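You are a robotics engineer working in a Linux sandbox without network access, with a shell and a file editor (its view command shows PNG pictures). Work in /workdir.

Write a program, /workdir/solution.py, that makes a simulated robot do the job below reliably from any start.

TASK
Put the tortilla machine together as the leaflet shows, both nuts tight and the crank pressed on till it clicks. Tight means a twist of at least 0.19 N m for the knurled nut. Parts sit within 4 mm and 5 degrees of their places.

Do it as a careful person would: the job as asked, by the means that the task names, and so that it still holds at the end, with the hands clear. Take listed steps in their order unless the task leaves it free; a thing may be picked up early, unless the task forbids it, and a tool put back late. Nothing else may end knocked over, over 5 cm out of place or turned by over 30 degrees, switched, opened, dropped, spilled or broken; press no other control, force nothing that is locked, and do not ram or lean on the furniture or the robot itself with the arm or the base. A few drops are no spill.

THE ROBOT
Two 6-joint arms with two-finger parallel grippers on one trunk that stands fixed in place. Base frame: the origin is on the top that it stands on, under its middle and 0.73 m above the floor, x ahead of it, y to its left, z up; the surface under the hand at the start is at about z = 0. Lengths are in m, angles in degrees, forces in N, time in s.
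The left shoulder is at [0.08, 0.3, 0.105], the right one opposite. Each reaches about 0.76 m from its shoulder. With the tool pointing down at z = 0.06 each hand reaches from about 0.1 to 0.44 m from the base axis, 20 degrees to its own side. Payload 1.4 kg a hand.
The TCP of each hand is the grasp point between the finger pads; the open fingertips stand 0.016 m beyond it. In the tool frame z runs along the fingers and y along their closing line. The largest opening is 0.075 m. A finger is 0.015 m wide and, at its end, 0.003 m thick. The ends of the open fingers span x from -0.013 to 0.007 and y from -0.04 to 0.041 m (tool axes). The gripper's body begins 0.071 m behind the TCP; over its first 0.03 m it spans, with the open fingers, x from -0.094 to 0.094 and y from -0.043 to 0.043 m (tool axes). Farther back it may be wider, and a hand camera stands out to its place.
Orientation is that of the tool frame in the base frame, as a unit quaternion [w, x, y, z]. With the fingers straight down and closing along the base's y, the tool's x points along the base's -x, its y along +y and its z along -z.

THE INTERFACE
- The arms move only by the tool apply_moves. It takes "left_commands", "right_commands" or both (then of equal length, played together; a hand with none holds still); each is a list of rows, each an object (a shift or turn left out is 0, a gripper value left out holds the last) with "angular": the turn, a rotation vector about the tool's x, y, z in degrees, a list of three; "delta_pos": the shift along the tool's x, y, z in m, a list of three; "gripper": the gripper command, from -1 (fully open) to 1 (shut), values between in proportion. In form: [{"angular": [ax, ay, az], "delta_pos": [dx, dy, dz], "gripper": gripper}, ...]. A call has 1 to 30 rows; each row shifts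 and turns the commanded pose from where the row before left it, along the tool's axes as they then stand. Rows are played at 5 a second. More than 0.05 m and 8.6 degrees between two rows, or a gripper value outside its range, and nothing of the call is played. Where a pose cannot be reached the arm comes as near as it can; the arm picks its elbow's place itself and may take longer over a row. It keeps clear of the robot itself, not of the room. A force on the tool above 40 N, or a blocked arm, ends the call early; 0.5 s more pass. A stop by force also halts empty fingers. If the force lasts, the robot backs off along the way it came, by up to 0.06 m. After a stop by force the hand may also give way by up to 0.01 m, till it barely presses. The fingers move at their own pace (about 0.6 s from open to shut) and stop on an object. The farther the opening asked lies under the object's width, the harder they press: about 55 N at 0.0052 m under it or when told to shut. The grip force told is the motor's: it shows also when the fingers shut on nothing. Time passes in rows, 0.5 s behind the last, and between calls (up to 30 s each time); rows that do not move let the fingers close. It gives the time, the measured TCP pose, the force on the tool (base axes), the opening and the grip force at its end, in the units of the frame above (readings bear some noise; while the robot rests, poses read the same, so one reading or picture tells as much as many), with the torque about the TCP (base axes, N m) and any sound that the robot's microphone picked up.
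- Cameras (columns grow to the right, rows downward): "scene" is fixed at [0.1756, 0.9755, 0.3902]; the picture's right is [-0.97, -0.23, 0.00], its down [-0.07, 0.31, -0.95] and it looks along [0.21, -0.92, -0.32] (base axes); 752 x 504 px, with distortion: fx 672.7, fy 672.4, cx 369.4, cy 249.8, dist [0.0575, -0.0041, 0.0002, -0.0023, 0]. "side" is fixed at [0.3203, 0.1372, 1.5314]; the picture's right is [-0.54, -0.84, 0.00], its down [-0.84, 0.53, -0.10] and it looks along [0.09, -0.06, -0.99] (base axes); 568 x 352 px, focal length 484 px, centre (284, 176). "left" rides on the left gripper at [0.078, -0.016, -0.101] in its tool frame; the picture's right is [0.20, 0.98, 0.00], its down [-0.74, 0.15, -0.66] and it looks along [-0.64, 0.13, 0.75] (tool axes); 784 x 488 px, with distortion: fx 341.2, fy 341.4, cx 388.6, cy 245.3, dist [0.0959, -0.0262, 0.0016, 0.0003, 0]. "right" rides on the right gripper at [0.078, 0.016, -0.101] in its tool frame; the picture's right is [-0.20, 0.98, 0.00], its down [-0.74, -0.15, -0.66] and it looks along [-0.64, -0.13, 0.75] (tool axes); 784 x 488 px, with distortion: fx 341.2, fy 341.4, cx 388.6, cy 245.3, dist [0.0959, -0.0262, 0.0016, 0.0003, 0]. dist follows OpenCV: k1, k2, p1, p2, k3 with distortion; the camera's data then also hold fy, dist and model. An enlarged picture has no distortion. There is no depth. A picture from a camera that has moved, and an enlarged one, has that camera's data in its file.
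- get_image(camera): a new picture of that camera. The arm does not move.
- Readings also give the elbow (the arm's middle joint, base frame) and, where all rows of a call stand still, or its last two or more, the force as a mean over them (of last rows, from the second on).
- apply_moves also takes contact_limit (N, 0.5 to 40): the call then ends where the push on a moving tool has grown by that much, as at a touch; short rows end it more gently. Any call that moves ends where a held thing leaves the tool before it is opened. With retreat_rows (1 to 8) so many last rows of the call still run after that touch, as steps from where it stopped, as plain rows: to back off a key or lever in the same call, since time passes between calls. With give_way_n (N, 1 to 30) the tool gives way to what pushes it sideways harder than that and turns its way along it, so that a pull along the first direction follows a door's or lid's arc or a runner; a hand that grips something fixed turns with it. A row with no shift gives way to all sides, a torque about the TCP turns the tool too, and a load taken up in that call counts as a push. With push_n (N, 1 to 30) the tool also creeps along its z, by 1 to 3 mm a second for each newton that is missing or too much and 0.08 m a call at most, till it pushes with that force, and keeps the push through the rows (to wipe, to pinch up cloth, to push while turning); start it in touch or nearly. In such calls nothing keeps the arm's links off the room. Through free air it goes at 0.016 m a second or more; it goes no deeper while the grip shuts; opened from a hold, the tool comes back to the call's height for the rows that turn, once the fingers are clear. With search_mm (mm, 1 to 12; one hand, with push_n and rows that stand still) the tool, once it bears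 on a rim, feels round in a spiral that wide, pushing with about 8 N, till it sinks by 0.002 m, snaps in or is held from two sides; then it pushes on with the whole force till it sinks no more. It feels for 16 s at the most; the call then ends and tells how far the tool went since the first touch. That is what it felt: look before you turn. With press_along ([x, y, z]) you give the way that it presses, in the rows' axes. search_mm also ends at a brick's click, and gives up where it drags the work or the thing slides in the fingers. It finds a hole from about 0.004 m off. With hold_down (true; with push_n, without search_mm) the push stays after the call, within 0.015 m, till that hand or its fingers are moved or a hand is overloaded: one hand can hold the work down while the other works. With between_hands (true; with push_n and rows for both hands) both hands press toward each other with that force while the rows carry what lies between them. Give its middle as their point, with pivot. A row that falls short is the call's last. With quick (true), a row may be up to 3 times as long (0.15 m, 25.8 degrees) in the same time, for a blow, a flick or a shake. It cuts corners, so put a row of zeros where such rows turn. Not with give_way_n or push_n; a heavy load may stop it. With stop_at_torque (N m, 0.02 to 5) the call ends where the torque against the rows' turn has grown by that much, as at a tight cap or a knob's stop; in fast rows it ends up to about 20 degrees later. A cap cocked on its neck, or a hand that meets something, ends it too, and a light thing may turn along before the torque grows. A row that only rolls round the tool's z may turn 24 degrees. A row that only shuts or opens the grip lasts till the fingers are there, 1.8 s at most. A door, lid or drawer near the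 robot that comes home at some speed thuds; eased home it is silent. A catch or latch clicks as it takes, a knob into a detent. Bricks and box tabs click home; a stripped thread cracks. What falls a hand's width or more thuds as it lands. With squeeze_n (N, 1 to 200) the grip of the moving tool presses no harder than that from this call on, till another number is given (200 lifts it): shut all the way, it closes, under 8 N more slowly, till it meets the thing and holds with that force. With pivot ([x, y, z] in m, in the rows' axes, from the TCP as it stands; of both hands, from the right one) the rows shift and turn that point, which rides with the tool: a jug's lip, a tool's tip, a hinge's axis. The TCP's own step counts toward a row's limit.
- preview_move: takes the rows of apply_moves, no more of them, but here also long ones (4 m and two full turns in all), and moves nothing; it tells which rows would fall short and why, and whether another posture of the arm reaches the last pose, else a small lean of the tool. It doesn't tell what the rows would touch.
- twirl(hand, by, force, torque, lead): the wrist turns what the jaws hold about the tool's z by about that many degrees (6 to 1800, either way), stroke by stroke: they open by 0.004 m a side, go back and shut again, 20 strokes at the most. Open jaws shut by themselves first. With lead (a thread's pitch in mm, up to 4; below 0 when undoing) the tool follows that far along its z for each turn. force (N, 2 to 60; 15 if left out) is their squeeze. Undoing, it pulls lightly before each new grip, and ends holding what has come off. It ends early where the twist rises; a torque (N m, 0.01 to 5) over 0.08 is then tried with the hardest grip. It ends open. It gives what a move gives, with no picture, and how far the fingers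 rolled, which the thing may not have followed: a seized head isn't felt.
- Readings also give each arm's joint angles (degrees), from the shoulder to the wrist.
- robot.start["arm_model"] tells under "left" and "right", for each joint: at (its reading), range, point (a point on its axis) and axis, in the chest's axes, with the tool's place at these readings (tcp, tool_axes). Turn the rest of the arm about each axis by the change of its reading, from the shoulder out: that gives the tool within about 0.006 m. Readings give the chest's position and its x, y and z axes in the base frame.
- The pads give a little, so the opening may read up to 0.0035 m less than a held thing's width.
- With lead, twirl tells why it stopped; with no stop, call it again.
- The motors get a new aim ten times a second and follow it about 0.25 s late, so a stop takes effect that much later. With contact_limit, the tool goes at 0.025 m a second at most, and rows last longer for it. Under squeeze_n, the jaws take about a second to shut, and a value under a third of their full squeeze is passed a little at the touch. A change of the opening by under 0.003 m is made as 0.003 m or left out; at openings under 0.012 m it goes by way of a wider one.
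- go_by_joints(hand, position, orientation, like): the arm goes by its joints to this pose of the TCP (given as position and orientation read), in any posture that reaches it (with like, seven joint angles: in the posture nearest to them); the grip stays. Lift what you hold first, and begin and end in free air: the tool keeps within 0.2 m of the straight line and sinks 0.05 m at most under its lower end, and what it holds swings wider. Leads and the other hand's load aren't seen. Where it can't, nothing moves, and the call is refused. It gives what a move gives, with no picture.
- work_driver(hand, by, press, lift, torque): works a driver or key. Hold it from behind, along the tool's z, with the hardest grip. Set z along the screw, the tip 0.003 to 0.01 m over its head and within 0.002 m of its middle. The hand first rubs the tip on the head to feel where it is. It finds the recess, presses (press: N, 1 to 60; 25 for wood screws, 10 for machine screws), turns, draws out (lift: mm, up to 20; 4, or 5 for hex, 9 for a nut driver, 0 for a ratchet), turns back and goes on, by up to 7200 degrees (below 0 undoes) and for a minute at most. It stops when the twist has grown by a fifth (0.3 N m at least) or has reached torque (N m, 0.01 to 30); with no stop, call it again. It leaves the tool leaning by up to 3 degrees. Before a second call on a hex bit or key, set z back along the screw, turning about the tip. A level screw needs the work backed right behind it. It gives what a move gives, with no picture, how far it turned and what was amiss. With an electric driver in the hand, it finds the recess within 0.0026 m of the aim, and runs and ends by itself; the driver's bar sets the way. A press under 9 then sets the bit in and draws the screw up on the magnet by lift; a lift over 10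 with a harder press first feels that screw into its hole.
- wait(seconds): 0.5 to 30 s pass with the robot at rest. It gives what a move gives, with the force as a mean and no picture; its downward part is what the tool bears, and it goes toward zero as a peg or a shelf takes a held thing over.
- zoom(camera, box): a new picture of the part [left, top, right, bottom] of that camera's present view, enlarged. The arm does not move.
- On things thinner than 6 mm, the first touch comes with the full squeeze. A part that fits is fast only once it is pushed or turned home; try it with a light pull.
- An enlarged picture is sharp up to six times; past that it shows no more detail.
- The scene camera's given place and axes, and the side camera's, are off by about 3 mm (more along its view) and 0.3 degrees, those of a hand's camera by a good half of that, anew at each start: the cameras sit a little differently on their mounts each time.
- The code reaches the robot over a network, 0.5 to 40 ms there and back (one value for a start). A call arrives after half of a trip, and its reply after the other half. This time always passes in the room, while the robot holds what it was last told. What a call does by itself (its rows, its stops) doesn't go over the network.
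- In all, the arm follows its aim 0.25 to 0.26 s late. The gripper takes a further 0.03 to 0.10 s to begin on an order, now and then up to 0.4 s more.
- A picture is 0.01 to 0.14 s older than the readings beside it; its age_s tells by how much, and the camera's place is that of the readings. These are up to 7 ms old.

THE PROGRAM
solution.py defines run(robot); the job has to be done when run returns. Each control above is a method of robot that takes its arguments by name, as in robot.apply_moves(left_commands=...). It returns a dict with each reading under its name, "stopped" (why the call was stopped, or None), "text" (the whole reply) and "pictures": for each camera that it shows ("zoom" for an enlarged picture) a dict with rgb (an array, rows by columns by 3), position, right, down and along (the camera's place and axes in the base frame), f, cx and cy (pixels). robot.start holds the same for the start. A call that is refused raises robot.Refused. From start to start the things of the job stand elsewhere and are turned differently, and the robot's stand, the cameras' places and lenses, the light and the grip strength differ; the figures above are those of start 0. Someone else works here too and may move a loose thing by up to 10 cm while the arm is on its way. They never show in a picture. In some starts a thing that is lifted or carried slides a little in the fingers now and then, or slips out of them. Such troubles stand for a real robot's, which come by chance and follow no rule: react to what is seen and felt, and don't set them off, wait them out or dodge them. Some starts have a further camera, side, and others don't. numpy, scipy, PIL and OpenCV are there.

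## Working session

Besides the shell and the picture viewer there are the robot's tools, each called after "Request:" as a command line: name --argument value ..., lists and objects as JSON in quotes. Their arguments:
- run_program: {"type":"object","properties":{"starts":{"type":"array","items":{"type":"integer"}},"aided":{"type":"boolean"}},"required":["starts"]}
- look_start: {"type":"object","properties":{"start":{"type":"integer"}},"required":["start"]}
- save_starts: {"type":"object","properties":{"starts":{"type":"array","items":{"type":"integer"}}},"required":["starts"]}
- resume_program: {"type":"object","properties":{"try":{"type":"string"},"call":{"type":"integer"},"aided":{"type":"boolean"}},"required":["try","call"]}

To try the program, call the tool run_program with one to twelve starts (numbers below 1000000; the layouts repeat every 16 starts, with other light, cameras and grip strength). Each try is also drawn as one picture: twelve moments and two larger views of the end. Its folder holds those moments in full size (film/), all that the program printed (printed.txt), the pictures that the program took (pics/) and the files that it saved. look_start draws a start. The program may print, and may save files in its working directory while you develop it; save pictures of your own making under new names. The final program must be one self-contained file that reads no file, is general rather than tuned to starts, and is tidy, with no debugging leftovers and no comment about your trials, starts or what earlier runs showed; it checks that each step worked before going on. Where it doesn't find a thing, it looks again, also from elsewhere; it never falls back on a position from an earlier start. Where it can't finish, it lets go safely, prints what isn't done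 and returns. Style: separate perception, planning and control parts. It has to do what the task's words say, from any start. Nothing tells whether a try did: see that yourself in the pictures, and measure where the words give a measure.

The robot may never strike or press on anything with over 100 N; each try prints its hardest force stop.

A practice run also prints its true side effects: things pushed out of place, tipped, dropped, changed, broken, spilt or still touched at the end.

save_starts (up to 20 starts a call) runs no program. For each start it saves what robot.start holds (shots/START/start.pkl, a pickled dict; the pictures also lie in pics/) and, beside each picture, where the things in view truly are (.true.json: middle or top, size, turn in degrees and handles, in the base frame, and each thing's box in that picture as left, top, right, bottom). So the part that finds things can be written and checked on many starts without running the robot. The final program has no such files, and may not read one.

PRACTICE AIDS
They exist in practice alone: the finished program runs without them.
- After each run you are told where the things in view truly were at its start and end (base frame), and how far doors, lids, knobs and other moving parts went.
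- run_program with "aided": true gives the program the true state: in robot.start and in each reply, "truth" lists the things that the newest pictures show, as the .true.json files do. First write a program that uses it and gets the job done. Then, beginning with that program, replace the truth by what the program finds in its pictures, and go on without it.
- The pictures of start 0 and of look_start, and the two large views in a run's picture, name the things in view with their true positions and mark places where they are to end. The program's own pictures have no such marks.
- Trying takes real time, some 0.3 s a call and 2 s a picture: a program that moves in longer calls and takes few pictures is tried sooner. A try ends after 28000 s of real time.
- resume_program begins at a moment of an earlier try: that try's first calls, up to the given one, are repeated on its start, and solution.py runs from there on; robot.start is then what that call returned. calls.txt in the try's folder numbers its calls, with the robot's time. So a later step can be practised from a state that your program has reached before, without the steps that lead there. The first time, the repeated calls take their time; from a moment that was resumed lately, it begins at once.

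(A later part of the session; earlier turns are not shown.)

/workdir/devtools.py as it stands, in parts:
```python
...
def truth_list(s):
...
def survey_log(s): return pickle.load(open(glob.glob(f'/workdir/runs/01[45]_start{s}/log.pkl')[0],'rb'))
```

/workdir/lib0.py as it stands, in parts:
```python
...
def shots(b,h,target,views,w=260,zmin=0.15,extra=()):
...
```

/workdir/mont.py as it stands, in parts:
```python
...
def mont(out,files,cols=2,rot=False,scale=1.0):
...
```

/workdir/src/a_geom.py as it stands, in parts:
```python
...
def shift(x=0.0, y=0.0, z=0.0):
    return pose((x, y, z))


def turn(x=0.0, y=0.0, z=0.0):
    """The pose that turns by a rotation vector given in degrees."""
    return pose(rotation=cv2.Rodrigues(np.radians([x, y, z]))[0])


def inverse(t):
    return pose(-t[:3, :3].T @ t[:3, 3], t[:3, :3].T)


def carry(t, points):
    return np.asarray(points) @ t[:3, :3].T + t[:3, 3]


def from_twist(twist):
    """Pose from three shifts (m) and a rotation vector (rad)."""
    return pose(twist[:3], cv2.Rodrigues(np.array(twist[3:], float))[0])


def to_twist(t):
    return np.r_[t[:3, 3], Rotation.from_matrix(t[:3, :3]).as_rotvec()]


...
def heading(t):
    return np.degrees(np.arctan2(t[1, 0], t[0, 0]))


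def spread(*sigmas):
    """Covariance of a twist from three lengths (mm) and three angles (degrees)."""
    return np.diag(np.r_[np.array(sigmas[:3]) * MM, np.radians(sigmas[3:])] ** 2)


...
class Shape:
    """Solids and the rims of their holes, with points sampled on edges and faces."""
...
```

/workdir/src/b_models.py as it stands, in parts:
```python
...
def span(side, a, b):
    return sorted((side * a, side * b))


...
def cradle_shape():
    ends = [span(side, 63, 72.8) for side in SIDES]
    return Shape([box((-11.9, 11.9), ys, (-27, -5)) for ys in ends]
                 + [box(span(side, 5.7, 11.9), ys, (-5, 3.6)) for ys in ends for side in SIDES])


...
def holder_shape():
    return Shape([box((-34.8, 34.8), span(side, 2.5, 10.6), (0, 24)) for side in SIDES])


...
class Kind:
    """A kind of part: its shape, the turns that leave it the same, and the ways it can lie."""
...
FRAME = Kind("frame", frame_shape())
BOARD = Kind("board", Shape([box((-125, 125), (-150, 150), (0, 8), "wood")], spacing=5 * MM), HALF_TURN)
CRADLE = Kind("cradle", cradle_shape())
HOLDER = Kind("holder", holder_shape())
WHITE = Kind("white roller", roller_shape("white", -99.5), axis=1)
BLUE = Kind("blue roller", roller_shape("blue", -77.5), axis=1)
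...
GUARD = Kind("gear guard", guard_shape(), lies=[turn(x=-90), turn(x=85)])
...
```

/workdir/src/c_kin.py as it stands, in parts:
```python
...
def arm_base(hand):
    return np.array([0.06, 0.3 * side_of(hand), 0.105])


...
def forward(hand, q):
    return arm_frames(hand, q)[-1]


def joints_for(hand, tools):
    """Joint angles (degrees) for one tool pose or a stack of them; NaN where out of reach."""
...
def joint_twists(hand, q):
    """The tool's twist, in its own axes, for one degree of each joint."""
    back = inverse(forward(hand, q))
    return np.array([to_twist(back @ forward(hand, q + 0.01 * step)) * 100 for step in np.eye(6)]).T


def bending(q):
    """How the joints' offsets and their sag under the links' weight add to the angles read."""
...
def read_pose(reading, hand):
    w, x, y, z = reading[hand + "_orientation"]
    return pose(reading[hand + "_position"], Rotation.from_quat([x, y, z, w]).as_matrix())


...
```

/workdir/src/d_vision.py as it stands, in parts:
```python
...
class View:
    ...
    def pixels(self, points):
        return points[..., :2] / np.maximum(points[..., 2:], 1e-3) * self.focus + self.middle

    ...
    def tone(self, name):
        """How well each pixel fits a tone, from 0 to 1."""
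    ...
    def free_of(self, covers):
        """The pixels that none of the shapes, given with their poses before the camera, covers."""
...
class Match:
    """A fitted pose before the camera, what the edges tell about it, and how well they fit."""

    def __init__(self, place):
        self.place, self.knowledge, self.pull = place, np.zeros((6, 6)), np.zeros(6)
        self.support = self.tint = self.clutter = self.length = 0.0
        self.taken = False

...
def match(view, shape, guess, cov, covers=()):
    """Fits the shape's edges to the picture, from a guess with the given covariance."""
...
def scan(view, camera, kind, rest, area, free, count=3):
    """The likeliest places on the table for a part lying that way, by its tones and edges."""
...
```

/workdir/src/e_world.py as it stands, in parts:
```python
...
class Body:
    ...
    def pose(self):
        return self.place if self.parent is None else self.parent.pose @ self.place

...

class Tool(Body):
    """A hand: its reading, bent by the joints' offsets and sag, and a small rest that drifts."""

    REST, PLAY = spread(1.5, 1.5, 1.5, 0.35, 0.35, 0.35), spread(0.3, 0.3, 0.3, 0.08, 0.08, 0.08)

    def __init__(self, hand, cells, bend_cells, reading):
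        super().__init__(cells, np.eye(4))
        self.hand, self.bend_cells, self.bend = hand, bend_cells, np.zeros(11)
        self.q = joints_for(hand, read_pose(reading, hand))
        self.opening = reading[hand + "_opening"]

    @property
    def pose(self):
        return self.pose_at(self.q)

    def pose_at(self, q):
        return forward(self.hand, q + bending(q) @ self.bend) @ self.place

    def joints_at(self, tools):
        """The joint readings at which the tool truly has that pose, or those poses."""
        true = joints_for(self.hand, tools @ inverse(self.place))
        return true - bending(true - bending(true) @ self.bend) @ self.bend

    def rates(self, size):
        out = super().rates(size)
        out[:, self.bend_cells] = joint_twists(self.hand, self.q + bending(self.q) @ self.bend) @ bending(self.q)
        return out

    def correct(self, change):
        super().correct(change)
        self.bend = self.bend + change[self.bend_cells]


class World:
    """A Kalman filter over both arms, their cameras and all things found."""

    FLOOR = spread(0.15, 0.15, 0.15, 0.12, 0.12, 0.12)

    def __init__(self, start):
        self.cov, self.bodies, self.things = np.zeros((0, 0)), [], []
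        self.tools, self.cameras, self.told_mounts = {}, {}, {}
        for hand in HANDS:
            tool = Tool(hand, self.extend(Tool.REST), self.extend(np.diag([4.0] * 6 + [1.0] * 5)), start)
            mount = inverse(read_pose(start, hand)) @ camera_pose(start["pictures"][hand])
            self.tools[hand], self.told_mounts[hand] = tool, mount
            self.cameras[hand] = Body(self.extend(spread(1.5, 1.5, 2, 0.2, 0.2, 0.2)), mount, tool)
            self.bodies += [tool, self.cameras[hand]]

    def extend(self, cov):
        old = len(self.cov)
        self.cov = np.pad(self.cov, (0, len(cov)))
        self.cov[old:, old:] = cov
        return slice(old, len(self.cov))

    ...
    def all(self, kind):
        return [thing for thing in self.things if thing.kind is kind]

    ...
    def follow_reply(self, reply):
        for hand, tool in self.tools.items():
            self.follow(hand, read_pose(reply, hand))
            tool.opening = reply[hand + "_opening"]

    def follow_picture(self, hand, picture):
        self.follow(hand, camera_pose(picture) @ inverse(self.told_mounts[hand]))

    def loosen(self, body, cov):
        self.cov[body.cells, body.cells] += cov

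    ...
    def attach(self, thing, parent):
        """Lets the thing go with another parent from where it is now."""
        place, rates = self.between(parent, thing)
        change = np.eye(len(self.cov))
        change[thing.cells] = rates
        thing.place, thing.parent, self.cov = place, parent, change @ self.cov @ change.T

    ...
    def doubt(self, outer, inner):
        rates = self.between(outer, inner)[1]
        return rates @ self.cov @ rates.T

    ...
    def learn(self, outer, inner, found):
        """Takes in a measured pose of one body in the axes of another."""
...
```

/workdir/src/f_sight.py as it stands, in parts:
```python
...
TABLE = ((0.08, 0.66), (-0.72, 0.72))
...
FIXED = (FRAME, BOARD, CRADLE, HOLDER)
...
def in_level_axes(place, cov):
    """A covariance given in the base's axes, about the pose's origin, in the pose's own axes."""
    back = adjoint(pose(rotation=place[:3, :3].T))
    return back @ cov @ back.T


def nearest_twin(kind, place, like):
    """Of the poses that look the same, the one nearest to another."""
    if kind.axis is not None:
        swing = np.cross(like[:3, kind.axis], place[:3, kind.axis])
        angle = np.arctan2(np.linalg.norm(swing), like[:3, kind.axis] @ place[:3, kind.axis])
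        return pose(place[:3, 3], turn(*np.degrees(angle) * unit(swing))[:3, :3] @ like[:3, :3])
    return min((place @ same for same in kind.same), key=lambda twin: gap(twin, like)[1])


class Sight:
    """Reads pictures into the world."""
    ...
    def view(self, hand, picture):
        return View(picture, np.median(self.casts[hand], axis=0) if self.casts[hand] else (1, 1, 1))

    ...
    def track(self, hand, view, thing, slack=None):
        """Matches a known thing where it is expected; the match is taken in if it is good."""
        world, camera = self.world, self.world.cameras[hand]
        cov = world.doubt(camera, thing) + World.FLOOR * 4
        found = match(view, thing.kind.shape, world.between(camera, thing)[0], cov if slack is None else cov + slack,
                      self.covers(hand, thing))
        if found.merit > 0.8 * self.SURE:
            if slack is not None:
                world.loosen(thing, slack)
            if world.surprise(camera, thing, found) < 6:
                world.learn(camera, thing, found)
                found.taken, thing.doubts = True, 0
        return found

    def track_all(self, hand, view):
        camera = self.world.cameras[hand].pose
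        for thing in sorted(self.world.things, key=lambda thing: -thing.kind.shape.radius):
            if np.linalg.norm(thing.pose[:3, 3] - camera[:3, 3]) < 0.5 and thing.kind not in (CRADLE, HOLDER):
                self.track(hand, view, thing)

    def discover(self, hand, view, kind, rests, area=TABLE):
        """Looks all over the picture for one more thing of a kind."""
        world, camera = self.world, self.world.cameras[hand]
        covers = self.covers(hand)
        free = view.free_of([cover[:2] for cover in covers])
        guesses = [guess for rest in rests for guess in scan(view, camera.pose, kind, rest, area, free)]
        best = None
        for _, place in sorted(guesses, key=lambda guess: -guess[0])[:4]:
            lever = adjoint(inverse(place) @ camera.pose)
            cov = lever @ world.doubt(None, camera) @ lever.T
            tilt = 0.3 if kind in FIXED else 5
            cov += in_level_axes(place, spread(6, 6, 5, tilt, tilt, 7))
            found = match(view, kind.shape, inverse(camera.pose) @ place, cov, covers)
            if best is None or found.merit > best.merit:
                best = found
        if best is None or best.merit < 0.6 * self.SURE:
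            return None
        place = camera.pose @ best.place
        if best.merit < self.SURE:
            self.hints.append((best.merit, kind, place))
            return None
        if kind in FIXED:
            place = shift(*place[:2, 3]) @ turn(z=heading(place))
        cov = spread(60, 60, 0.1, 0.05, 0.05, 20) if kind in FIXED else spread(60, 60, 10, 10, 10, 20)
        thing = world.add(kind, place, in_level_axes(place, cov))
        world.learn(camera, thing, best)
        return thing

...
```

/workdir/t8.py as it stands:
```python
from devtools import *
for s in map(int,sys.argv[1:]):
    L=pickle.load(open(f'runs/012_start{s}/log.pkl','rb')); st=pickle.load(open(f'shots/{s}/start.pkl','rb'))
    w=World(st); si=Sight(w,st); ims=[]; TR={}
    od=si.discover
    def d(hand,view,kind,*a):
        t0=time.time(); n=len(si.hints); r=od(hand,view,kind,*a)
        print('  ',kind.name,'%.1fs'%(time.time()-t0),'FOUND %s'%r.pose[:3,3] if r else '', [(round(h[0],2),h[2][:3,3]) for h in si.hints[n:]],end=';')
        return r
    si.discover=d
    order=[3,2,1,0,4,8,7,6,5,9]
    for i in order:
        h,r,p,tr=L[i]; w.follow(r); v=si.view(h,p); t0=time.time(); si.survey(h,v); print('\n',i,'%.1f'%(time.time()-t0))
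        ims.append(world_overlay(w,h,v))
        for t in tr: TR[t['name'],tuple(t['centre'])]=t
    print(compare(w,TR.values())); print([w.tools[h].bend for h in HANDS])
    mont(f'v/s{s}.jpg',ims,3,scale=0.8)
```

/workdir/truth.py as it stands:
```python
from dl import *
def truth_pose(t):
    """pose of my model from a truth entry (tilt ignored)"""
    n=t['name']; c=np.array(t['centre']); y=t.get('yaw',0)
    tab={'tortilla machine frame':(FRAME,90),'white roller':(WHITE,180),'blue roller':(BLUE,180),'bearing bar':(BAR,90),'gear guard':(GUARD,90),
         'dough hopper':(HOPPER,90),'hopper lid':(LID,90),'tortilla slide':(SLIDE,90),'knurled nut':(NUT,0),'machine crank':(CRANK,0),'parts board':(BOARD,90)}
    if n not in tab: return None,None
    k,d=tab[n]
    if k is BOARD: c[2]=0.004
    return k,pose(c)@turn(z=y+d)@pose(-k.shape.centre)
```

View /workdir/v/s15.jpg

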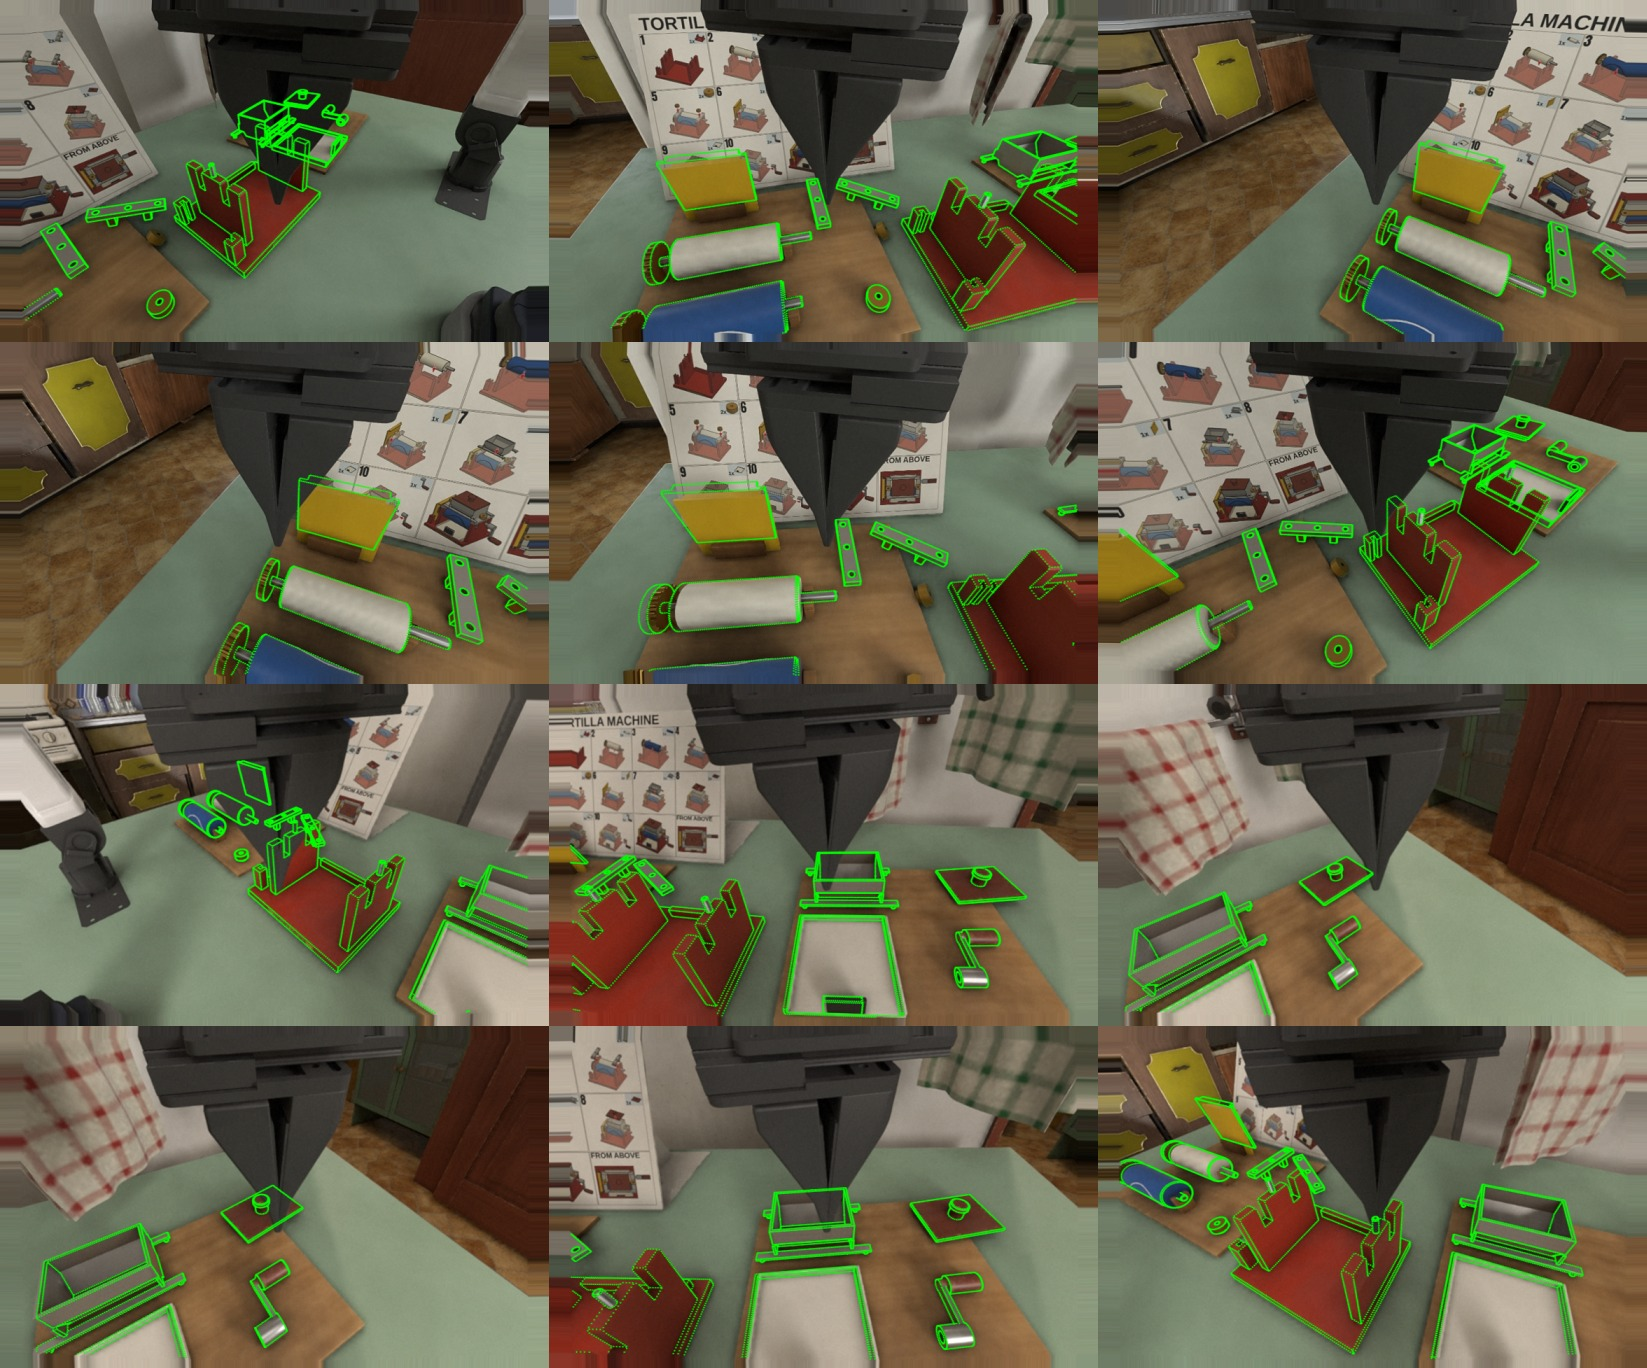

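```bash
cd /workdir && python - <<'E'
s=open('/workdir/src/b_models.py').read()
s=s.replace('''(-27, -5)) for ys in ends]''','''(-27, -5), "wood") for ys in ends]''').replace('''ys, (-5, 3.6)) for ys''','''ys, (-5, 3.6), "wood") for ys''').replace("span(side, 2.5, 10.6), (0, 24))",'span(side, 2.5, 10.6), (0, 24), "wood")')
s+='''
STANDS = {WHITE: CRADLE, BLUE: CRADLE, GUARD: HOLDER}
STORED = {kind: Kind(kind.name, Shape(kind.shape.solids + stand.shape.solids)) for kind, stand in STANDS.items()}
'''
open('/workdir/src/b_models.py','w').write(s)
s=open('/workdir/src/f_sight.py').read()
s=s.replace('''        if kind in FIXED:
            place = shift(*place[:2, 3]) @ turn(z=heading(place))
            return self.world.add(kind, place, spread(10, 10, 0.1, 0.05, 0.05, 3))
        return self.world.add(kind, place, 4 * cov + spread(2, 2, 2, 0.5, 0.5, 0.5))
''','''        if kind in FIXED:
            place = shift(*place[:2, 3]) @ turn(z=heading(place))
            return self.world.add(kind, place, spread(30, 30, 0.1, 0.05, 0.05, 10))
        tilt = 0.3 if kind in STORED.values() else 3
        return self.world.add(kind, place, in_level_axes(place, spread(30, 30, 8, tilt, tilt, 10)))
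''')
s=s.replace('''        cov = world.doubt(camera, thing) + World.FLOOR * 4
''','''        cov = np.linalg.inv(np.linalg.inv(world.doubt(camera, thing) + 4 * World.FLOOR) + np.linalg.inv(self.WINDOW))
''').replace("    SURE, PROOF = 0.5, 0.12\n","    SURE, PROOF = 0.5, 0.12\n    WINDOW = spread(8, 8, 8, 4, 4, 4)\n")
s=s.replace("    tilt = 0.3 if kind in FIXED else 5\n","    tilt = 0.3 if kind in FIXED or kind in STORED.values() else 5\n")
s=s.replace('''    def taken(''','''    def discover_stored(self, shots, kind):
        """Finds a part that stands in its holder, and notes the holder too."""
        thing = self.discover(shots, STORED[kind], STORED[kind].rests)
        if thing is not None:
            thing.kind = kind
            thing.place = shift(*thing.place[:3, 3]) @ turn(z=heading(thing.place))
            self.world.add(STANDS[kind], np.eye(4), World.FLOOR, thing)
        return thing

    def taken(''')
open('/workdir/src/f_sight.py','w').write(s)
s=open('/workdir/t8.py').read()
s=s.replace("t=si.discover(shots,k,k.rests[:1]);","t=si.discover_stored(shots,k) if k in STORED else si.discover(shots,k,k.rests[:1]) or si.discover(shots,k,k.rests[1:]);")
s=s.replace("    mont(","""    for k,T in map(truth_pose,truth_list(s)):
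        if k is BOARD:
            g=w.all(FRAME)[0].pose@inverse([x[1] for x in map(truth_pose,truth_list(s)) if x[0] is FRAME][0]); P=g@T
            for x in shots:
                m=match(x.view,BOARD.shape,inverse(x.camera)@P,spread(6,6,1,.5,.5,1.5),x.covers)
                if m.length>400: print('(%.2f %.2f %.2f %d)'%(m.support,m.tint,m.clutter,m.length),end='')
            print()
    mont(""")
open('/workdir/t8.py','w').write(s)
E
(python t8.py 0 6 10 > v/a.txt & python t8.py 13 14 15 > v/b.txt; wait); cat v/a.txt v/b.txt | sed 's/frame \[.*gear /gear /; s/white.*nut.*nut/nut/'
```

```text
gear  [0.25, 0.24, 1.19, 1.17, 0.25] nut [1.3, 1.31, 1.26, 1.32] crank [0.74, -0.86, -0.33, -0.41, -0.36] board [0.45, 0.11, -0.05, -0.15] board [-0.15, 0.05, 0.39, -0.16] 
 0 41s frame [ 5 -3  0] 0; whit [ 5 -2  1] 0; blue [ 5 -2  1] 0; bar [ 7 -2  6] 9; bar [ 6 -2  0] 0; guard [ 6 -2  0] 0; hopper [ 6 -4 -3] 2; lid [ 0 -3 -4] 1; slide [-2 -2 -7] 15; nut [ 6 -2  0] 0; nut [ 8 -3  2] 1; crank [ 2 -5 -8] 2; board [40 -2  0] 0 !!!; board [ 3 -2  0] 0
(0.78 0.97 0.05 418)(0.91 0.98 0.01 616)(0.83 0.88 0.15 431)
(0.77 0.76 0.11 532)(0.86 0.76 0.14 455)(0.91 0.82 0.08 461)(0.91 0.95 0.05 458)(0.83 0.90 0.05 428)
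gear  [0.44, 1.7, 0.37, 0.42, 0.43] nut [1.66, 1.65, 1.74, 1.65] crank [-0.07, -1.16, -1.19, -0.49, -1.55, -0.83, -1.4, -1.08, -0.91, -0.88] board [0.6, -0.03, -0.12, 0.11] board [-0.05, 0.71, 0.02, -0.08] 
 6 43s frame [-6 12  0] 2; whit [-20  15   2] 2 !!!; blue [-20  12   2] 3 !!!; bar [-14  17   0] 3 !!!; bar [-10  17   0] 10 !!!; guard [-21  19   1] 3 !!!; hopper [10 19 -7] 3 !!!; lid [17 14 -2] 2 !!!; slide [ 6 11  3] 3; nut [-21  17   1] 1 !!!; nut [-13  11   0] 1 !!!; crank MISSING; board [-18  15   0] 2 !!!; board [ 7 15  0] 2 !!!
(0.86 0.91 0.06 640)(0.80 0.96 0.04 751)(0.91 0.98 0.03 508)(0.88 0.98 0.03 600)(0.63 0.85 0.05 407)(0.80 0.92 0.09 563)
(0.87 0.92 0.07 543)(0.67 0.91 0.05 754)(0.88 0.89 0.05 736)(0.89 0.92 0.06 595)
gear  [0.24, 1.25, 0.23, 0.27, 0.28] nut [0.31, 0.28, 0.32, -0.55] crank [0.84, -0.4, 0.58, -0.4, -0.72] board [0.4, -0.11, -0.21, 0.18] board [-0.12, 0.18, -0.02, 0.02] 
 10 38s frame [-9  3  0] 0; whit [-11   4   2] 1; blue [-12   3   3] 0; bar [-10   5   0] 2; bar [-9  4  0] 1; guard [-11   5   1] 1; hopper [-9  1  0] 1; lid [-7  0  0] 0; slide [-10   5   4] 2; nut [-10   5   0] 1; nut [-11   8  -4] 0; crank [-6 -2 -4] 6; board [-20 -21   0] 90 !!!; board [-8  1  0] 1
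(0.61 0.95 0.02 605)(0.79 0.98 0.04 408)(0.90 0.96 0.04 451)(0.85 0.92 0.03 455)(0.83 0.82 0.13 412)
(0.68 0.83 0.06 418)(0.81 0.92 0.02 485)(0.73 0.82 0.12 519)(0.67 0.93 0.05 682)(0.70 0.90 0.08 626)
gear  [0.16, 0.31, 1.03, -0.44, 0.18] nut [-0.42, -0.42, -0.44, -0.55, -0.84, -0.88, -1.27, -0.97] crank [0.87, 0.9, -0.42, 0.89, -0.74] board [0.36, 0.35, 0.01, 0.07] board [0.35, 0.53, -0.23, -0.25] 
 13 46s frame [-9  5 -1] 1; whit [-17   6   2] 1 !!!; blue [-17   5   3] 1 !!!; bar [-14   9   0] 2 !!!; bar [-15   8   1] 2 !!!; guard [-16   9   0] 1 !!!; hopper [-3  6  0] 1; lid [-4  7  0] 6; slide [-7 12  5] 1; nut [-14   9   0] 1 !!!; nut [253  14   8] 1 !!!; crank [0 3 0] 1; board [-15   7   0] 1 !!!; board [-2  4  0] 1
(0.91 0.98 0.01 415)(0.88 0.97 0.04 434)(0.83 0.97 0.07 524)(0.90 0.92 0.08 416)(0.91 0.96 0.05 445)(0.91 0.96 0.07 414)(0.85 0.88 0.06 443)
(0.70 0.90 0.02 481)(0.84 0.77 0.19 419)(0.77 0.93 0.08 658)(0.69 0.86 0.16 447)
gear  [1.53, 0.24, 1.52, 1.53, 0.23] nut [1.83, 1.82, 1.82, 1.84] crank [0.16, -1.1, -0.32, -1.01, -1.11] board [0.57, -0.05, -0.06, -0.17] board [-0.07, -0.06, -0.15, -0.05] 
 14 38s frame [ -6 -11   0] 3; whit [  8 -14   1] 3 !!!; blue [11 -9 -2] 2; bar [  3 -19   0] 11 !!!; bar [  1 -17  -1] 3 !!!; guard [ 11 -18   0] 3 !!!; hopper [-17 -19   3] 1 !!!; lid [-28 -23  -3] 3 !!!; slide [-16 -15  -6] 5 !!!; nut [  6 -17   0] 0 !!!; crank [-30 -15  -1] 2 !!!; board [ -23 -655    0] 4 !!!; board [-26 -16   0] 3 !!!; nut [ 1 -9 -1] 0
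(0.89 0.92 0.05 565)(0.81 0.96 0.01 491)(0.87 0.95 0.04 498)
(0.85 0.78 0.04 461)(0.86 0.82 0.02 828)(0.90 0.81 0.03 578)(0.85 0.75 0.07 568)
gear  [1.35, 0.16, 1.35, -1.85, 0.16] nut [-0.76, -0.78, -0.58, -1.01, -1.3, -0.48, -1.4, -0.28] crank [0.41, 0.43, -0.84, -0.5, -0.71] board [-0.05, -0.07, -0.13, -0.09] board [-0.06, -0.05, -0.13, -0.09] 
 15 42s frame [2 8 0] 1; whit [-6 10  3] 1; blue [-6  9  2] 1; bar [-3 12  1] 2; bar [ 0 11  0] 10; guard [-6 13  1] 2; hopper [7 9 0] 1; lid [15  7 -2] 2 !!!; slide [-4 23 11] 2 !!!; nut [-94  51   4] 1 !!!; nut [-2  9 -1] 1; crank [12  5 -3] 3; board MISSING; board MISSING
(0.87 0.96 0.04 415)(0.84 0.97 0.03 493)(0.87 0.96 0.05 434)(0.88 0.98 0.02 416)(0.77 0.91 0.07 531)
(0.79 0.93 0.05 515)(0.88 0.95 0.03 484)(0.90 0.88 0.08 410)
```

```bash
cd /workdir && cat > t12.py <<'E'
from devtools import *
from scipy.optimize import least_squares
for s in (0,6,10,13,14,15):
    L=survey_log(s); st=pickle.load(open(f'shots/{s}/start.pkl','rb')); TR=[(truth_pose(t),t) for t in truth_list(s)]
    w=World(st); si=Sight(w,st); D={h:[] for h in HANDS}
    for (k,T),t in TR:
        if k and k is not GUARD and t.get('tilt',0) in (0,90): w.add(k,T,spread(.4,.4,.4,.2,.2,.3))
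    for h,r,p,_ in L:
        w.follow_reply(r); w.follow_picture(h,p); v=si.view(h,p)
        for rep in range(2):
            w.loosen(w.tools[h],spread(5,5,5,1.5,1.5,1.5)); si.track_all(h,v)
        D[h].append((w.tools[h].q,w.tools[h].pose,np.sqrt(np.diag(w.doubt(None,w.tools[h])))))
    for h in HANDS:
        for base in (0,1):
            def res(x):
                B=pose(arm_base(h))@from_twist(np.r_[x[11:14]*MM,np.radians(x[14:16]),0]*base)@pose(-arm_base(h))
                e=[to_twist(inverse(B@forward(h,q+bending(q)@x[:11]))@T)/np.sqrt(sd**2+np.r_[[.5e-3]*3,[.002]*3]**2) for q,T,sd in D[h]]
                return np.r_[np.ravel(e),x/np.r_[[2]*6,[1]*5,[10]*3,[2]*2]]
            f=least_squares(res,np.zeros(16)); print(s,h,base,'chi %.1f'%np.sqrt(np.mean(f.fun[:-16]**2)),f.x[:6].round(1),f.x[11:].round(1) if base else '')
E
python t12.py
```

```text
0 left 0 chi 2.6 [-1.8 -0.6  0.1 -0.4 -3.   0.6] 
0 left 1 chi 2.3 [-2.3 -0.3 -0.9 -0.  -3.6  0.2] [-3.6  0.8 -1.5  0.7  0.5]
0 right 0 chi 6.3 [ 2.4 -0.5  0.6 -0.2  0.9  4.3] 
0 right 1 chi 6.0 [ 1.3  0.3  0.3 -0.3 -0.9  3.5] [-2.3 -3.4  0.  -1.6 -1.1]
6 left 0 chi 5.4 [-0.9  3.3 -2.9  4.7  1.3 -4.9] 
6 left 1 chi 4.4 [-0.4 -0.2  0.4  4.3  1.3 -4.5] [17.5 -5.6  1.8  0.2  0.4]
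6 right 0 chi 3.0 [ 1.7 -1.2  1.3 -0.9  2.6  2.4] 
6 right 1 chi 2.9 [ 1.3 -2.1  1.5 -0.6  2.5  2.1] [ 3.9  2.3 -1.5 -0.1  0.3]
10 left 0 chi 6.2 [-1.6  2.  -1.8  3.  -1.3 -2. ] 
10 left 1 chi 3.8 [-2.7 -1.8  0.8  2.6 -1.8 -3.1] [13.3 -7.1  2.1  0.7  1.7]
10 right 0 chi 4.7 [-0.9  1.  -1.   2.1  0.1  0.2] 
10 right 1 chi 3.3 [-0.  -1.3  0.2  2.5  0.4  1.1] [11.6 -1.  -1.7 -0.   0.9]
13 left 0 chi 4.9 [-1.4  2.4 -2.   3.6 -1.2 -2. ] 
13 left 1 chi 2.3 [-1.9 -1.   1.   3.2 -1.9 -2.4] [16.4 -2.   1.7  0.9  0.8]
13 right 0 chi 2.4 [ 0.8  0.1 -0.3  0.8  1.4 -1. ] 
13 right 1 chi 2.2 [ 0.2  0.  -0.6  1.4  1.2 -1.6] [ 1.5  3.7 -2.5  0.  -0.2]
14 left 0 chi 7.4 [ 3.4 -1.8  0.8 -2.5  3.9  3.9] 
14 left 1 chi 6.3 [ 2.  -4.8 -2.7  1.   3.4  2.6] [ -2.   -6.9 -12.7   2.3   4.5]
14 right 0 chi 4.5 [-1.4  2.4 -1.9  3.9 -1.7 -2.6] 
14 right 1 chi 2.1 [-0.7 -0.7  0.7  4.8 -1.7 -1.9] [23.2 -0.3 -5.6  0.  -0.9]
15 left 0 chi 6.5 [ 4.2  1.3 -0.8  0.5  4.4 -0.3] 
15 left 1 chi 6.3 [ 3.8  3.9 -5.6  5.2  4.1 -0.6] [  0.2  -0.3 -20.2  -0.2  -2. ]
15 right 0 chi 2.3 [ 0.8 -0.9  0.6 -1.   0.2  0.2] 
15 right 1 chi 0.8 [-0.1  0.4 -0.8 -0.4 -0.5 -0.6] [-5.3  0.7 -2.6 -0.4 -0.8]
```

```bash
cd /workdir && cat > t12.py <<'E'
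from devtools import *
DD={}
for s in (0,6,10,13,14,15):
    L=survey_log(s); st=pickle.load(open(f'shots/{s}/start.pkl','rb')); TR=[(truth_pose(t),t) for t in truth_list(s)]
    w=World(st); si=Sight(w,st)
    for (k,T),t in TR:
        if k and k is not GUARD and t.get('tilt',0) in (0,90): w.add(k,T,spread(.4,.4,.4,.2,.2,.3))
    for h,r,p,_ in L:
        w.follow_reply(r); w.follow_picture(h,p); v=si.view(h,p)
        for rep in range(3):
            w.loosen(w.tools[h],spread(5,5,5,1.5,1.5,1.5)); si.track_all(h,v)
        DD.setdefault((s,h),[]).append((w.tools[h].q,w.tools[h].pose,w.doubt(None,w.tools[h])))
pickle.dump(DD,open('v/DD.pkl','wb'))
for (s,h) in [(6,'left'),(13,'left'),(14,'right'),(15,'left'),(15,'right')]:
    print(s,h)
    for q,T,c in DD[s,h]:
        R=forward(h,q); e=to_twist(inverse(R)@T); print('  ',q[:2].round(),'base',((T-R)[:3,3]*1e3).round(1),'tool',(e[:3]*1e3).round(1),np.degrees(e[3:]),np.sqrt(np.trace(c[:3,:3]))*1e3//0.1/10)
E
python t12.py
```

```text
6 left
   [60. -8.] base [22.  22.1 -0.9] tool [ 7.9 30.2 -1.1] [1.24 5.24 3.78] 1.1
   [20. -8.] base [-0.5  7.9 -3.5] tool [4.  7.2 2.7] [-0.93  4.21  4.03] 0.9
   [-19.  -7.] base [-5.4 -0.4 -2.2] tool [5.6 1.5 1. ] [-4.57 -0.08  4.68] 11.8
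   [-15.   8.] base [-18.3  -8.2   0.9] tool [19.6 -3.2 -3.3] [-8.38 -4.84  4.6 ] 10.7
   [12.  8.] base [ 0.5  7.2 -0.2] tool [1.  7.1 0.1] [-0.54  4.58  3.57] 0.7
   [40.  8.] base [ 7.3 15.1  0.3] tool [ 4.1 16.3 -0.9] [-1.05  4.73  3.72] 0.7
13 left
   [60. -8.] base [14.8 15.   1.4] tool [ 5.2 20.4 -2.5] [2.6  5.89 0.16] 1.4
   [20. -8.] base [-3.3  4.  -3.4] tool [5.1 2.6 2.3] [-0.05  3.48  1.  ] 1.0
   [-20.  -8.] base [-1.8 -6.2 -1.9] tool [ 4.1 -5.2  1. ] [0.97 3.75 0.85] 0.9
   [-15.   8.] base [-1.7 -3.5 -0. ] tool [ 2.5 -3.  -0.3] [0.82 3.74 0.61] 0.8
   [12.  8.] base [14.4 14.3  1.5] tool [-11.2  16.9  -0.2] [ 2.37  1.3  -0.09] 2.9
   [40.  8.] base [ 5.3 15.3 -7.2] tool [ 6.6 15.2  6.5] [2.26 4.58 0.33] 2.0
14 right
   [60. -8.] base [-0.  0. -0.] tool [0. 0. 0.] [-0.  0. -0.] 24.9
   [20. -8.] base [ -9.8 -13.8  -3.9] tool [14.5 -9.5  0.7] [-2.96  1.96 -2.04] 1.9
   [-20.  -8.] base [-1.6  9.5 -3.2] tool [5.4 8.3 2.2] [-1.89  4.57 -1.08] 1.1
   [-15.   8.] base [-1.6  6.6 -1.2] tool [3.4 5.9 0.8] [-1.78  4.48 -0.91] 1.0
   [12.  8.] base [-1.4 -4.1 -1.1] tool [ 2.3 -3.8  0.8] [-1.12  4.74 -1.02] 0.6
   [40.  8.] base [ 0.4  4.4 13.2] tool [ -4.7   3.1 -12.7] [ 2.06  4.52 -2.02] 2.0
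15 left
   [60. -8.] base [14.6  8.6  9.7] tool [-2.1 16.9 -9.6] [0.88 2.07 3.58] 2.7
   [19. -8.] base [-0.7  4.9  0.4] tool [ 2.1  4.4 -0.9] [-1.66  0.78  4.17] 0.7
   [-19.  -8.] base [-3.8  0.5 -1.1] tool [3.6 1.8 0.3] [-1.28  1.14  3.9 ] 0.9
   [-15.   7.] base [ -3.9 -19.6  -2.3] tool [  9.  -18.    1.1] [-6.53 -3.27  4.84] 1.5
   [12.  8.] base [ 11.1 -34.  -19.2] tool [-15.2 -30.9  21.5] [-10.57   2.86   4.87] 2.1
   [40.  7.] base [ 12.  -14.   -3.4] tool [-17.7  -3.    5.5] [-4.75  7.92  5.22] 1.8
15 right
   [60. -8.] base [-6.   5.2  1.3] tool [-1.7  7.8 -0.9] [ 0.48 -0.61 -0.7 ] 1.0
   [20. -8.] base [-2.9  1.5  1.5] tool [ 1.8  2.3 -2. ] [-0.06 -1.68 -1.04] 0.7
   [-20.  -8.] base [-1.5 -0.8  3.7] tool [ 0.2 -1.3 -3.8] [-0.4  -1.58 -0.54] 1.0
   [-15.   8.] base [-0.4 -1.8  3.2] tool [-0.4 -1.8 -3.2] [-0.28 -1.43 -0.47] 0.8
   [12.  8.] base [-0.8  0.9  1.8] tool [ 0.3  1.  -1.9] [ 0.05 -1.46 -0.61] 0.6
   [40.  8.] base [-2.2  2.7  0.1] tool [-0.   3.5 -0.1] [ 0.26 -1.21 -0.75] 0.7
```

```bash
cd /workdir
python - <<'E'
s=open('/workdir/src/e_world.py').read()
a=s.index('class Tool'); b=s.index('class World')
s=s[:a]+'''class Tool(Body):
    """A hand: its reading, bent by the joints' offsets and sag, shifted, and a small rest that drifts."""

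    REST, PLAY = spread(1.2, 1.2, 1.2, 0.3, 0.3, 0.3), spread(0.3, 0.3, 0.3, 0.08, 0.08, 0.08)
    BEND, OFFSET = np.diag([1.0, 1.0, 1.0, 9.0, 9.0, 9.0] + [0.5] * 5), np.eye(3) * (15 * MM) ** 2

    def __init__(self, hand, extend, reading):
        super().__init__(extend(self.REST), np.eye(4))
        self.hand, self.opening = hand, reading[hand + "_opening"]
        self.bend, self.bend_cells = np.zeros(11), extend(self.BEND)
        self.offset, self.offset_cells = np.zeros(3), extend(self.OFFSET)
        self.q = joints_for(hand, read_pose(reading, hand))

    @property
    def pose(self):
        return self.pose_at(self.q)

    def true_joints(self, q):
        return q + bending(q) @ self.bend

    def pose_at(self, q):
        return pose(self.offset) @ forward(self.hand, self.true_joints(q)) @ self.place

    def joints_at(self, tools):
        """The joint readings at which the tool truly has that pose, or those poses."""
        true = joints_for(self.hand, pose(-self.offset) @ tools @ inverse(self.place))
        return true - bending(true - bending(true) @ self.bend) @ self.bend

    def rates(self, size):
        out = super().rates(size)
        out[:, self.bend_cells] = joint_twists(self.hand, self.true_joints(self.q)) @ bending(self.q)
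        out[:3, self.offset_cells] = self.pose[:3, :3].T
        return out

    def correct(self, change):
        super().correct(change)
        self.bend, self.offset = self.bend + change[self.bend_cells], self.offset + change[self.offset_cells]


'''+s[b:]
s=s.replace("Tool(hand, self.extend(Tool.REST), self.extend(np.diag([4.0] * 6 + [1.0] * 5)), start)","Tool(hand, self.extend, start)")
s=s.replace('''            self.bodies += [tool, self.cameras[hand]]
''','''            self.bodies += [tool, self.cameras[hand]]
            self.learn(None, tool, Match(tool.pose, np.linalg.inv(spread(4, 4, 4, 30, 30, 30))))
''')
open('/workdir/src/e_world.py','w').write(s)
s=open('/workdir/src/d_vision.py').read()
s=s.replace('''    def __init__(self, place):
        self.place, self.knowledge, self.pull = place, np.zeros((6, 6)), np.zeros(6)''','''    def __init__(self, place, knowledge=np.zeros((6, 6))):
        self.place, self.knowledge, self.pull = place, knowledge, np.zeros(6)''')
open('/workdir/src/d_vision.py','w').write(s)
s=open('/workdir/src/f_sight.py').read()
a=s.index("        if kind in FIXED:\n            place = shift"); b=s.index("    def discover_stored")
s=s[:a]+'''        if kind is FRAME:
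            return self.world.add(kind, upright(place, 0), spread(30, 30, 0.1, 0.05, 0.05, 10))
        return self.add(kind, place, 2 * cov + in_level_axes(place, spread(4, 4, 2, 0.2, 0.2, 1)))

    def add(self, kind, place, cov):
        """A new thing, as uncertain as the frame and by that much more."""
        frame = self.world.all(FRAME)[0]
        thing = self.world.add(kind, inverse(frame.pose) @ place, cov, frame)
        self.world.attach(thing, None)
        return thing

    def discover_boards(self, shots):
        """Finds the boards in a plan of the table that shows where the pictures saw wood."""
        step, (xs, ys) = 2.5 * MM, TABLE
        grid = np.stack(np.meshgrid(np.arange(*xs, step), np.arange(*ys, step), [8 * MM]), axis=-1)[:, :, 0]
        votes = []
        for shot in shots:
            shot.covers = shot.hands + self.things_before(shot.camera)
            seen = carry(inverse(shot.camera), grid)
            cells = shot.view.cells(seen)
            shown = shot.view.free_of([cover[:2] for cover in shot.covers])[cells] & (seen[..., 2] > 0.05)
            votes.append(shown * (2 * shot.view.tone("wood")[cells] - 1) / np.sum(seen ** 2, axis=-1))
        plan = np.tanh(np.sum(votes, axis=0) / 10).astype(np.float32)
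        half = int(BOARD.shape.radius / step) + 1
        outline = carry(turn(z=0), BOARD.shape.corners[[0, 2, 6, 4]])
        masks = [cv2.fillConvexPoly(np.zeros((2 * half + 1,) * 2, np.float32),
                                    np.round(carry(turn(z=yaw), outline)[:, :2] / step + half).astype(np.int32), 1)
                 for yaw in range(0, 180, 3)]
        scores = np.array([cv2.filter2D(plan, -1, mask / mask.sum(), borderType=cv2.BORDER_CONSTANT) for mask in masks])
        for _ in range(2):
            k, row, column = np.unravel_index(scores.argmax(), scores.shape)
            evidence, place, _ = verify(shots, BOARD, shift(*grid[row, column, :2]) @ turn(z=3 * k))
            if evidence > self.PROOF:
                self.add(BOARD, upright(place, 0), spread(4, 4, 0.1, 0.05, 0.05, 1))
            scores[:, np.linalg.norm(grid - grid[row, column], axis=-1) < 0.25] = -1

'''+s[b:]
s=s.replace("outline = carry(turn(z=0), BOARD.shape.corners[[0, 2, 6, 4]])","outline = BOARD.shape.corners[[0, 2, 6, 4]]")
s=s.replace("            thing.place = shift(*thing.place[:3, 3]) @ turn(z=heading(thing.place))\n","            thing.place = upright(thing.place, thing.place[2, 3])\n")
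s=s.replace('''def nearest_twin''','''def upright(place, height):
    return shift(*place[:2, 3], height) @ turn(z=heading(place))


def nearest_twin''')
a=s.index("        return any(np.linalg.norm(carry(thing.pose"); b=s.index("class Shot")
s=s[:a]+'''        return any(np.linalg.norm(carry(thing.pose, thing.kind.shape.centre) - middle)
                   < 0.35 * min(kind.shape.radius, thing.kind.shape.radius) + 4 * MM
                   for thing in self.world.things if thing.kind is not BOARD)


'''+s[b:]
open('/workdir/src/f_sight.py','w').write(s)
s=open('/workdir/t8.py').read()
a=s.index("    for k,T in map(truth_pose,truth_list(s)):"); b=s.index("    mont(")
s=s[:a]+s[b:]
s=s.replace(",BOARD,BOARD]","]").replace("        si.register(shots)","        if CRANK in group: VV.clear(); si.discover_boards(shots); print('boards',VV)\n        si.register(shots)")
s=s.replace("print(k.name[:5],VV,end=' ')","print(k.name[:5],max(VV,default=None),end=' ')")
open('/workdir/t8.py','w').write(s)
E
(python t8.py 0 6 10 > v/a.txt & python t8.py 13 14 15 > v/b.txt; wait); cat v/a.txt v/b.txt
```

```text
frame 1.3 slide 1.11 blue  1.03 hoppe 1.7 gear  1.17 white 1.15 lid 0.82 beari 2.06 beari 1.41 nut 2.2 nut 1.64 crank 1.13 boards [0.46, 0.44]

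 0 37s frame [1 0 0] 0; whit [1 1 2] 0; blue [1 1 2] 0; bar [2 1 0] 10; bar [2 1 1] 0; guard [3 1 0] 0; hopper [ 2 -3 -3] 2; lid [ 0 -4 -2] 1; slide [ -5   1 -10] 18; nut [2 1 0] 0; nut [ 1  1 -1] 1; crank [ 0 -2 -2] 1; board [1 1 0] 0; board [-2 -2  0] 0
frame 1.31 slide 1.28 blue  0.53 hoppe 1.52 gear  0.58 white 1.69 lid 0.62 beari 1.57 beari 1.5 nut 2.24 nut 1.79 crank 0.18 boards [0.25, 0.61]

 6 39s frame [ 4  0 -1] 0; whit [3 1 2] 0; blue [3 1 3] 1; bar [4 1 0] 1; bar [5 0 0] 10; guard [5 2 0] 1; hopper [ 9 -1 -5] 1; lid [ 9 -6 -4] 1; slide [ 5 -2  1] 2; nut [3 1 1] 1; nut [4 1 0] 1; crank [ 4 -2 -1] 1; board [29  1  0] 0 !!!; board [ 4 -2  0] 0
frame 1.25 slide 1.59 blue  0.88 hoppe 1.61 gear  1.28 white 1.24 lid 0.72 beari 1.96 beari 1.62 nut 2.22 nut 0.31 crank 0.79 boards [0.33, 0.49]

 10 36s frame [ 1  3 -1] 0; whit [1 3 2] 0; blue [1 3 2] 0; bar [1 4 0] 1; bar [2 3 0] 1; guard [2 4 0] 0; hopper [-1 -1  1] 0; lid [ 0 -1  0] 1; slide [1 3 1] 1; nut [2 4 0] 1; nut [ 1  8 -3] 1; crank [-1 -1  1] 3; board [16  3  0] 0 !!!; board [ 0 -1  0] 0
frame 1.31 slide 1.71 blue  1.02 hoppe 1.73 gear  1.06 white 1.19 lid 1.06 beari 1.91 beari 1.83 nut 2.15 nut -0.24 crank 0.88 boards [0.53, 0.48]

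 13 43s frame [1 1 0] 0; whit [-1  2  2] 0; blue [-1  2  3] 0; bar [0 3 0] 2; bar [0 2 1] 1; guard [0 2 0] 0; hopper [ 1 -2  0] 0; lid [ 4 -2 -1] 2; slide [0 1 1] 1; nut [1 3 0] 1; nut [268   8   8] 1 !!!; crank [ 1 -2  0] 0; board [0 2 0] 0; board [ 0 -1  0] 0
frame 1.32 slide 1.71 blue  0.29 hoppe 1.81 gear  1.52 white 1.5 lid 0.86 beari 1.18 beari 1.23 nut 2.23 nut 1.77 crank 0.17 boards [0.44, -0.25]

 14 35s frame [1 1 0] 0; whit [0 2 2] 0; blue [0 2 2] 1; bar [ 1 -1  0] 11; bar [0 1 0] 2; guard [1 2 0] 0; hopper [ 2 -1 -2] 1; lid [ 3 -4 -4] 1; slide [4 0 1] 1; nut [1 2 0] 0; crank [ 1 -2 -2] 1; board [0 2 0] 0; board [ -3 641   0] 7 !!!; nut [0 2 0] 1
frame 1.14 slide 1.65 blue  0.93 hoppe 1.34 gear  1.37 white 1.2 lid 0.81 beari 2.18 beari 1.82 nut 1.7 nut -0.34 crank 0.42 boards [0.48, 0.69]

 15 40s frame [3 1 0] 0; whit [1 2 2] 0; blue [1 2 2] 0; bar [2 3 0] 1; bar [ 4  2 -1] 10; guard [2 3 0] 1; hopper [ 3 -1  0] 0; lid [ 6 -4 -2] 1; slide [-3  1  2] 1; nut [-89  44   4] 1 !!!; nut [ 3  2 -1] 1; crank [ 4 -3 -2] 3; board [1 2 0] 1; board [ 3 -1  0] 0
```

```bash
cd /workdir && cat > t13.py <<'E'
from devtools import *
s=15
L=survey_log(s); st=pickle.load(open(f'shots/{s}/start.pkl','rb'))
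w=World(st); si=Sight(w,st); shots=[]
for h,r,p,_ in L[:6]:
    w.follow_reply(r); w.follow_picture(h,p); shots.append(Shot(si,h,si.view(h,p)))
si.discover(shots,FRAME,FRAME.rests); si.register(shots); si.discover(shots,NUT,NUT.rests[:1]); si.register(shots)
ims=[]
for x in [shots[i] for i in (0,1,4,5)]:
    u,v=x.view.pixels(carry(inverse(x.camera),[0.389,0.128,0.011])).astype(int)
    im=cv2.resize(x.view.rgb[v-30:v+30,u-30:u+30,::-1][::-1,::-1],None,fx=5,fy=5,interpolation=cv2.INTER_CUBIC); ims.append(im)
    print(x.view.lab[v,u],x.view.tone('brass')[v-4:v+5,u-4:u+5].mean())
    free=x.view.free_of([c[:2] for c in x.covers])
    for rest in NUT.rests: print([(round(float(sc),2),P[:3,3].round(3)) for sc,P in scan(x.view,x.camera,NUT,rest,((0.36,0.42),(0.1,0.16)),free)])
mont('v/x.jpg',ims,4)
E
python t13.py
```

```text
[20.58  4.52 23.91] 0.9985142
[(0.16, array([0.39, 0.13, 0.  ]))]
[(0.3, array([0.39, 0.13, 0.01])), (0.3, array([0.39, 0.12, 0.01])), (0.27, array([0.39, 0.13, 0.01]))]
[(0.28, array([0.39, 0.12, 0.02])), (0.26, array([0.38, 0.14, 0.02])), (0.22, array([0.39, 0.13, 0.02]))]
[(0.2, array([0.39, 0.13, 0.02]))]
[29.13  3.54 27.23] 0.99642867
[(0.2, array([0.39, 0.13, 0.  ]))]
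[(0.28, array([0.39, 0.14, 0.01])), (0.28, array([0.4 , 0.12, 0.01])), (0.2, array([0.39, 0.13, 0.01]))]
[(0.24, array([0.39, 0.12, 0.02])), (0.2, array([0.38, 0.14, 0.02])), (0.19, array([0.39, 0.12, 0.02]))]
[(0.16, array([0.39, 0.13, 0.02])), (0.13, array([0.38, 0.13, 0.02]))]
[32.28  4.13 29.11] 1.0
[]
[(0.29, array([0.39, 0.14, 0.01])), (0.23, array([0.39, 0.13, 0.01])), (0.21, array([0.4 , 0.12, 0.01]))]
[(0.26, array([0.39, 0.14, 0.02])), (0.22, array([0.39, 0.12, 0.02])), (0.17, array([0.38, 0.13, 0.02]))]
[(0.16, array([0.39, 0.12, 0.02])), (0.14, array([0.39, 0.13, 0.02]))]
[24.76  5.17 25.74] 0.99407506
[(0.31, array([0.39, 0.13, 0.  ])), (0.17, array([0.39, 0.12, 0.  ])), (0.12, array([0.38, 0.13, 0.  ]))]
[(0.4, array([0.4 , 0.12, 0.01])), (0.37, array([0.39, 0.14, 0.01])), (0.35, array([0.39, 0.12, 0.01]))]
[(0.3, array([0.39, 0.12, 0.02])), (0.3, array([0.39, 0.12, 0.02])), (0.25, array([0.38, 0.14, 0.02]))]
[(0.21, array([0.39, 0.13, 0.02]))]
```

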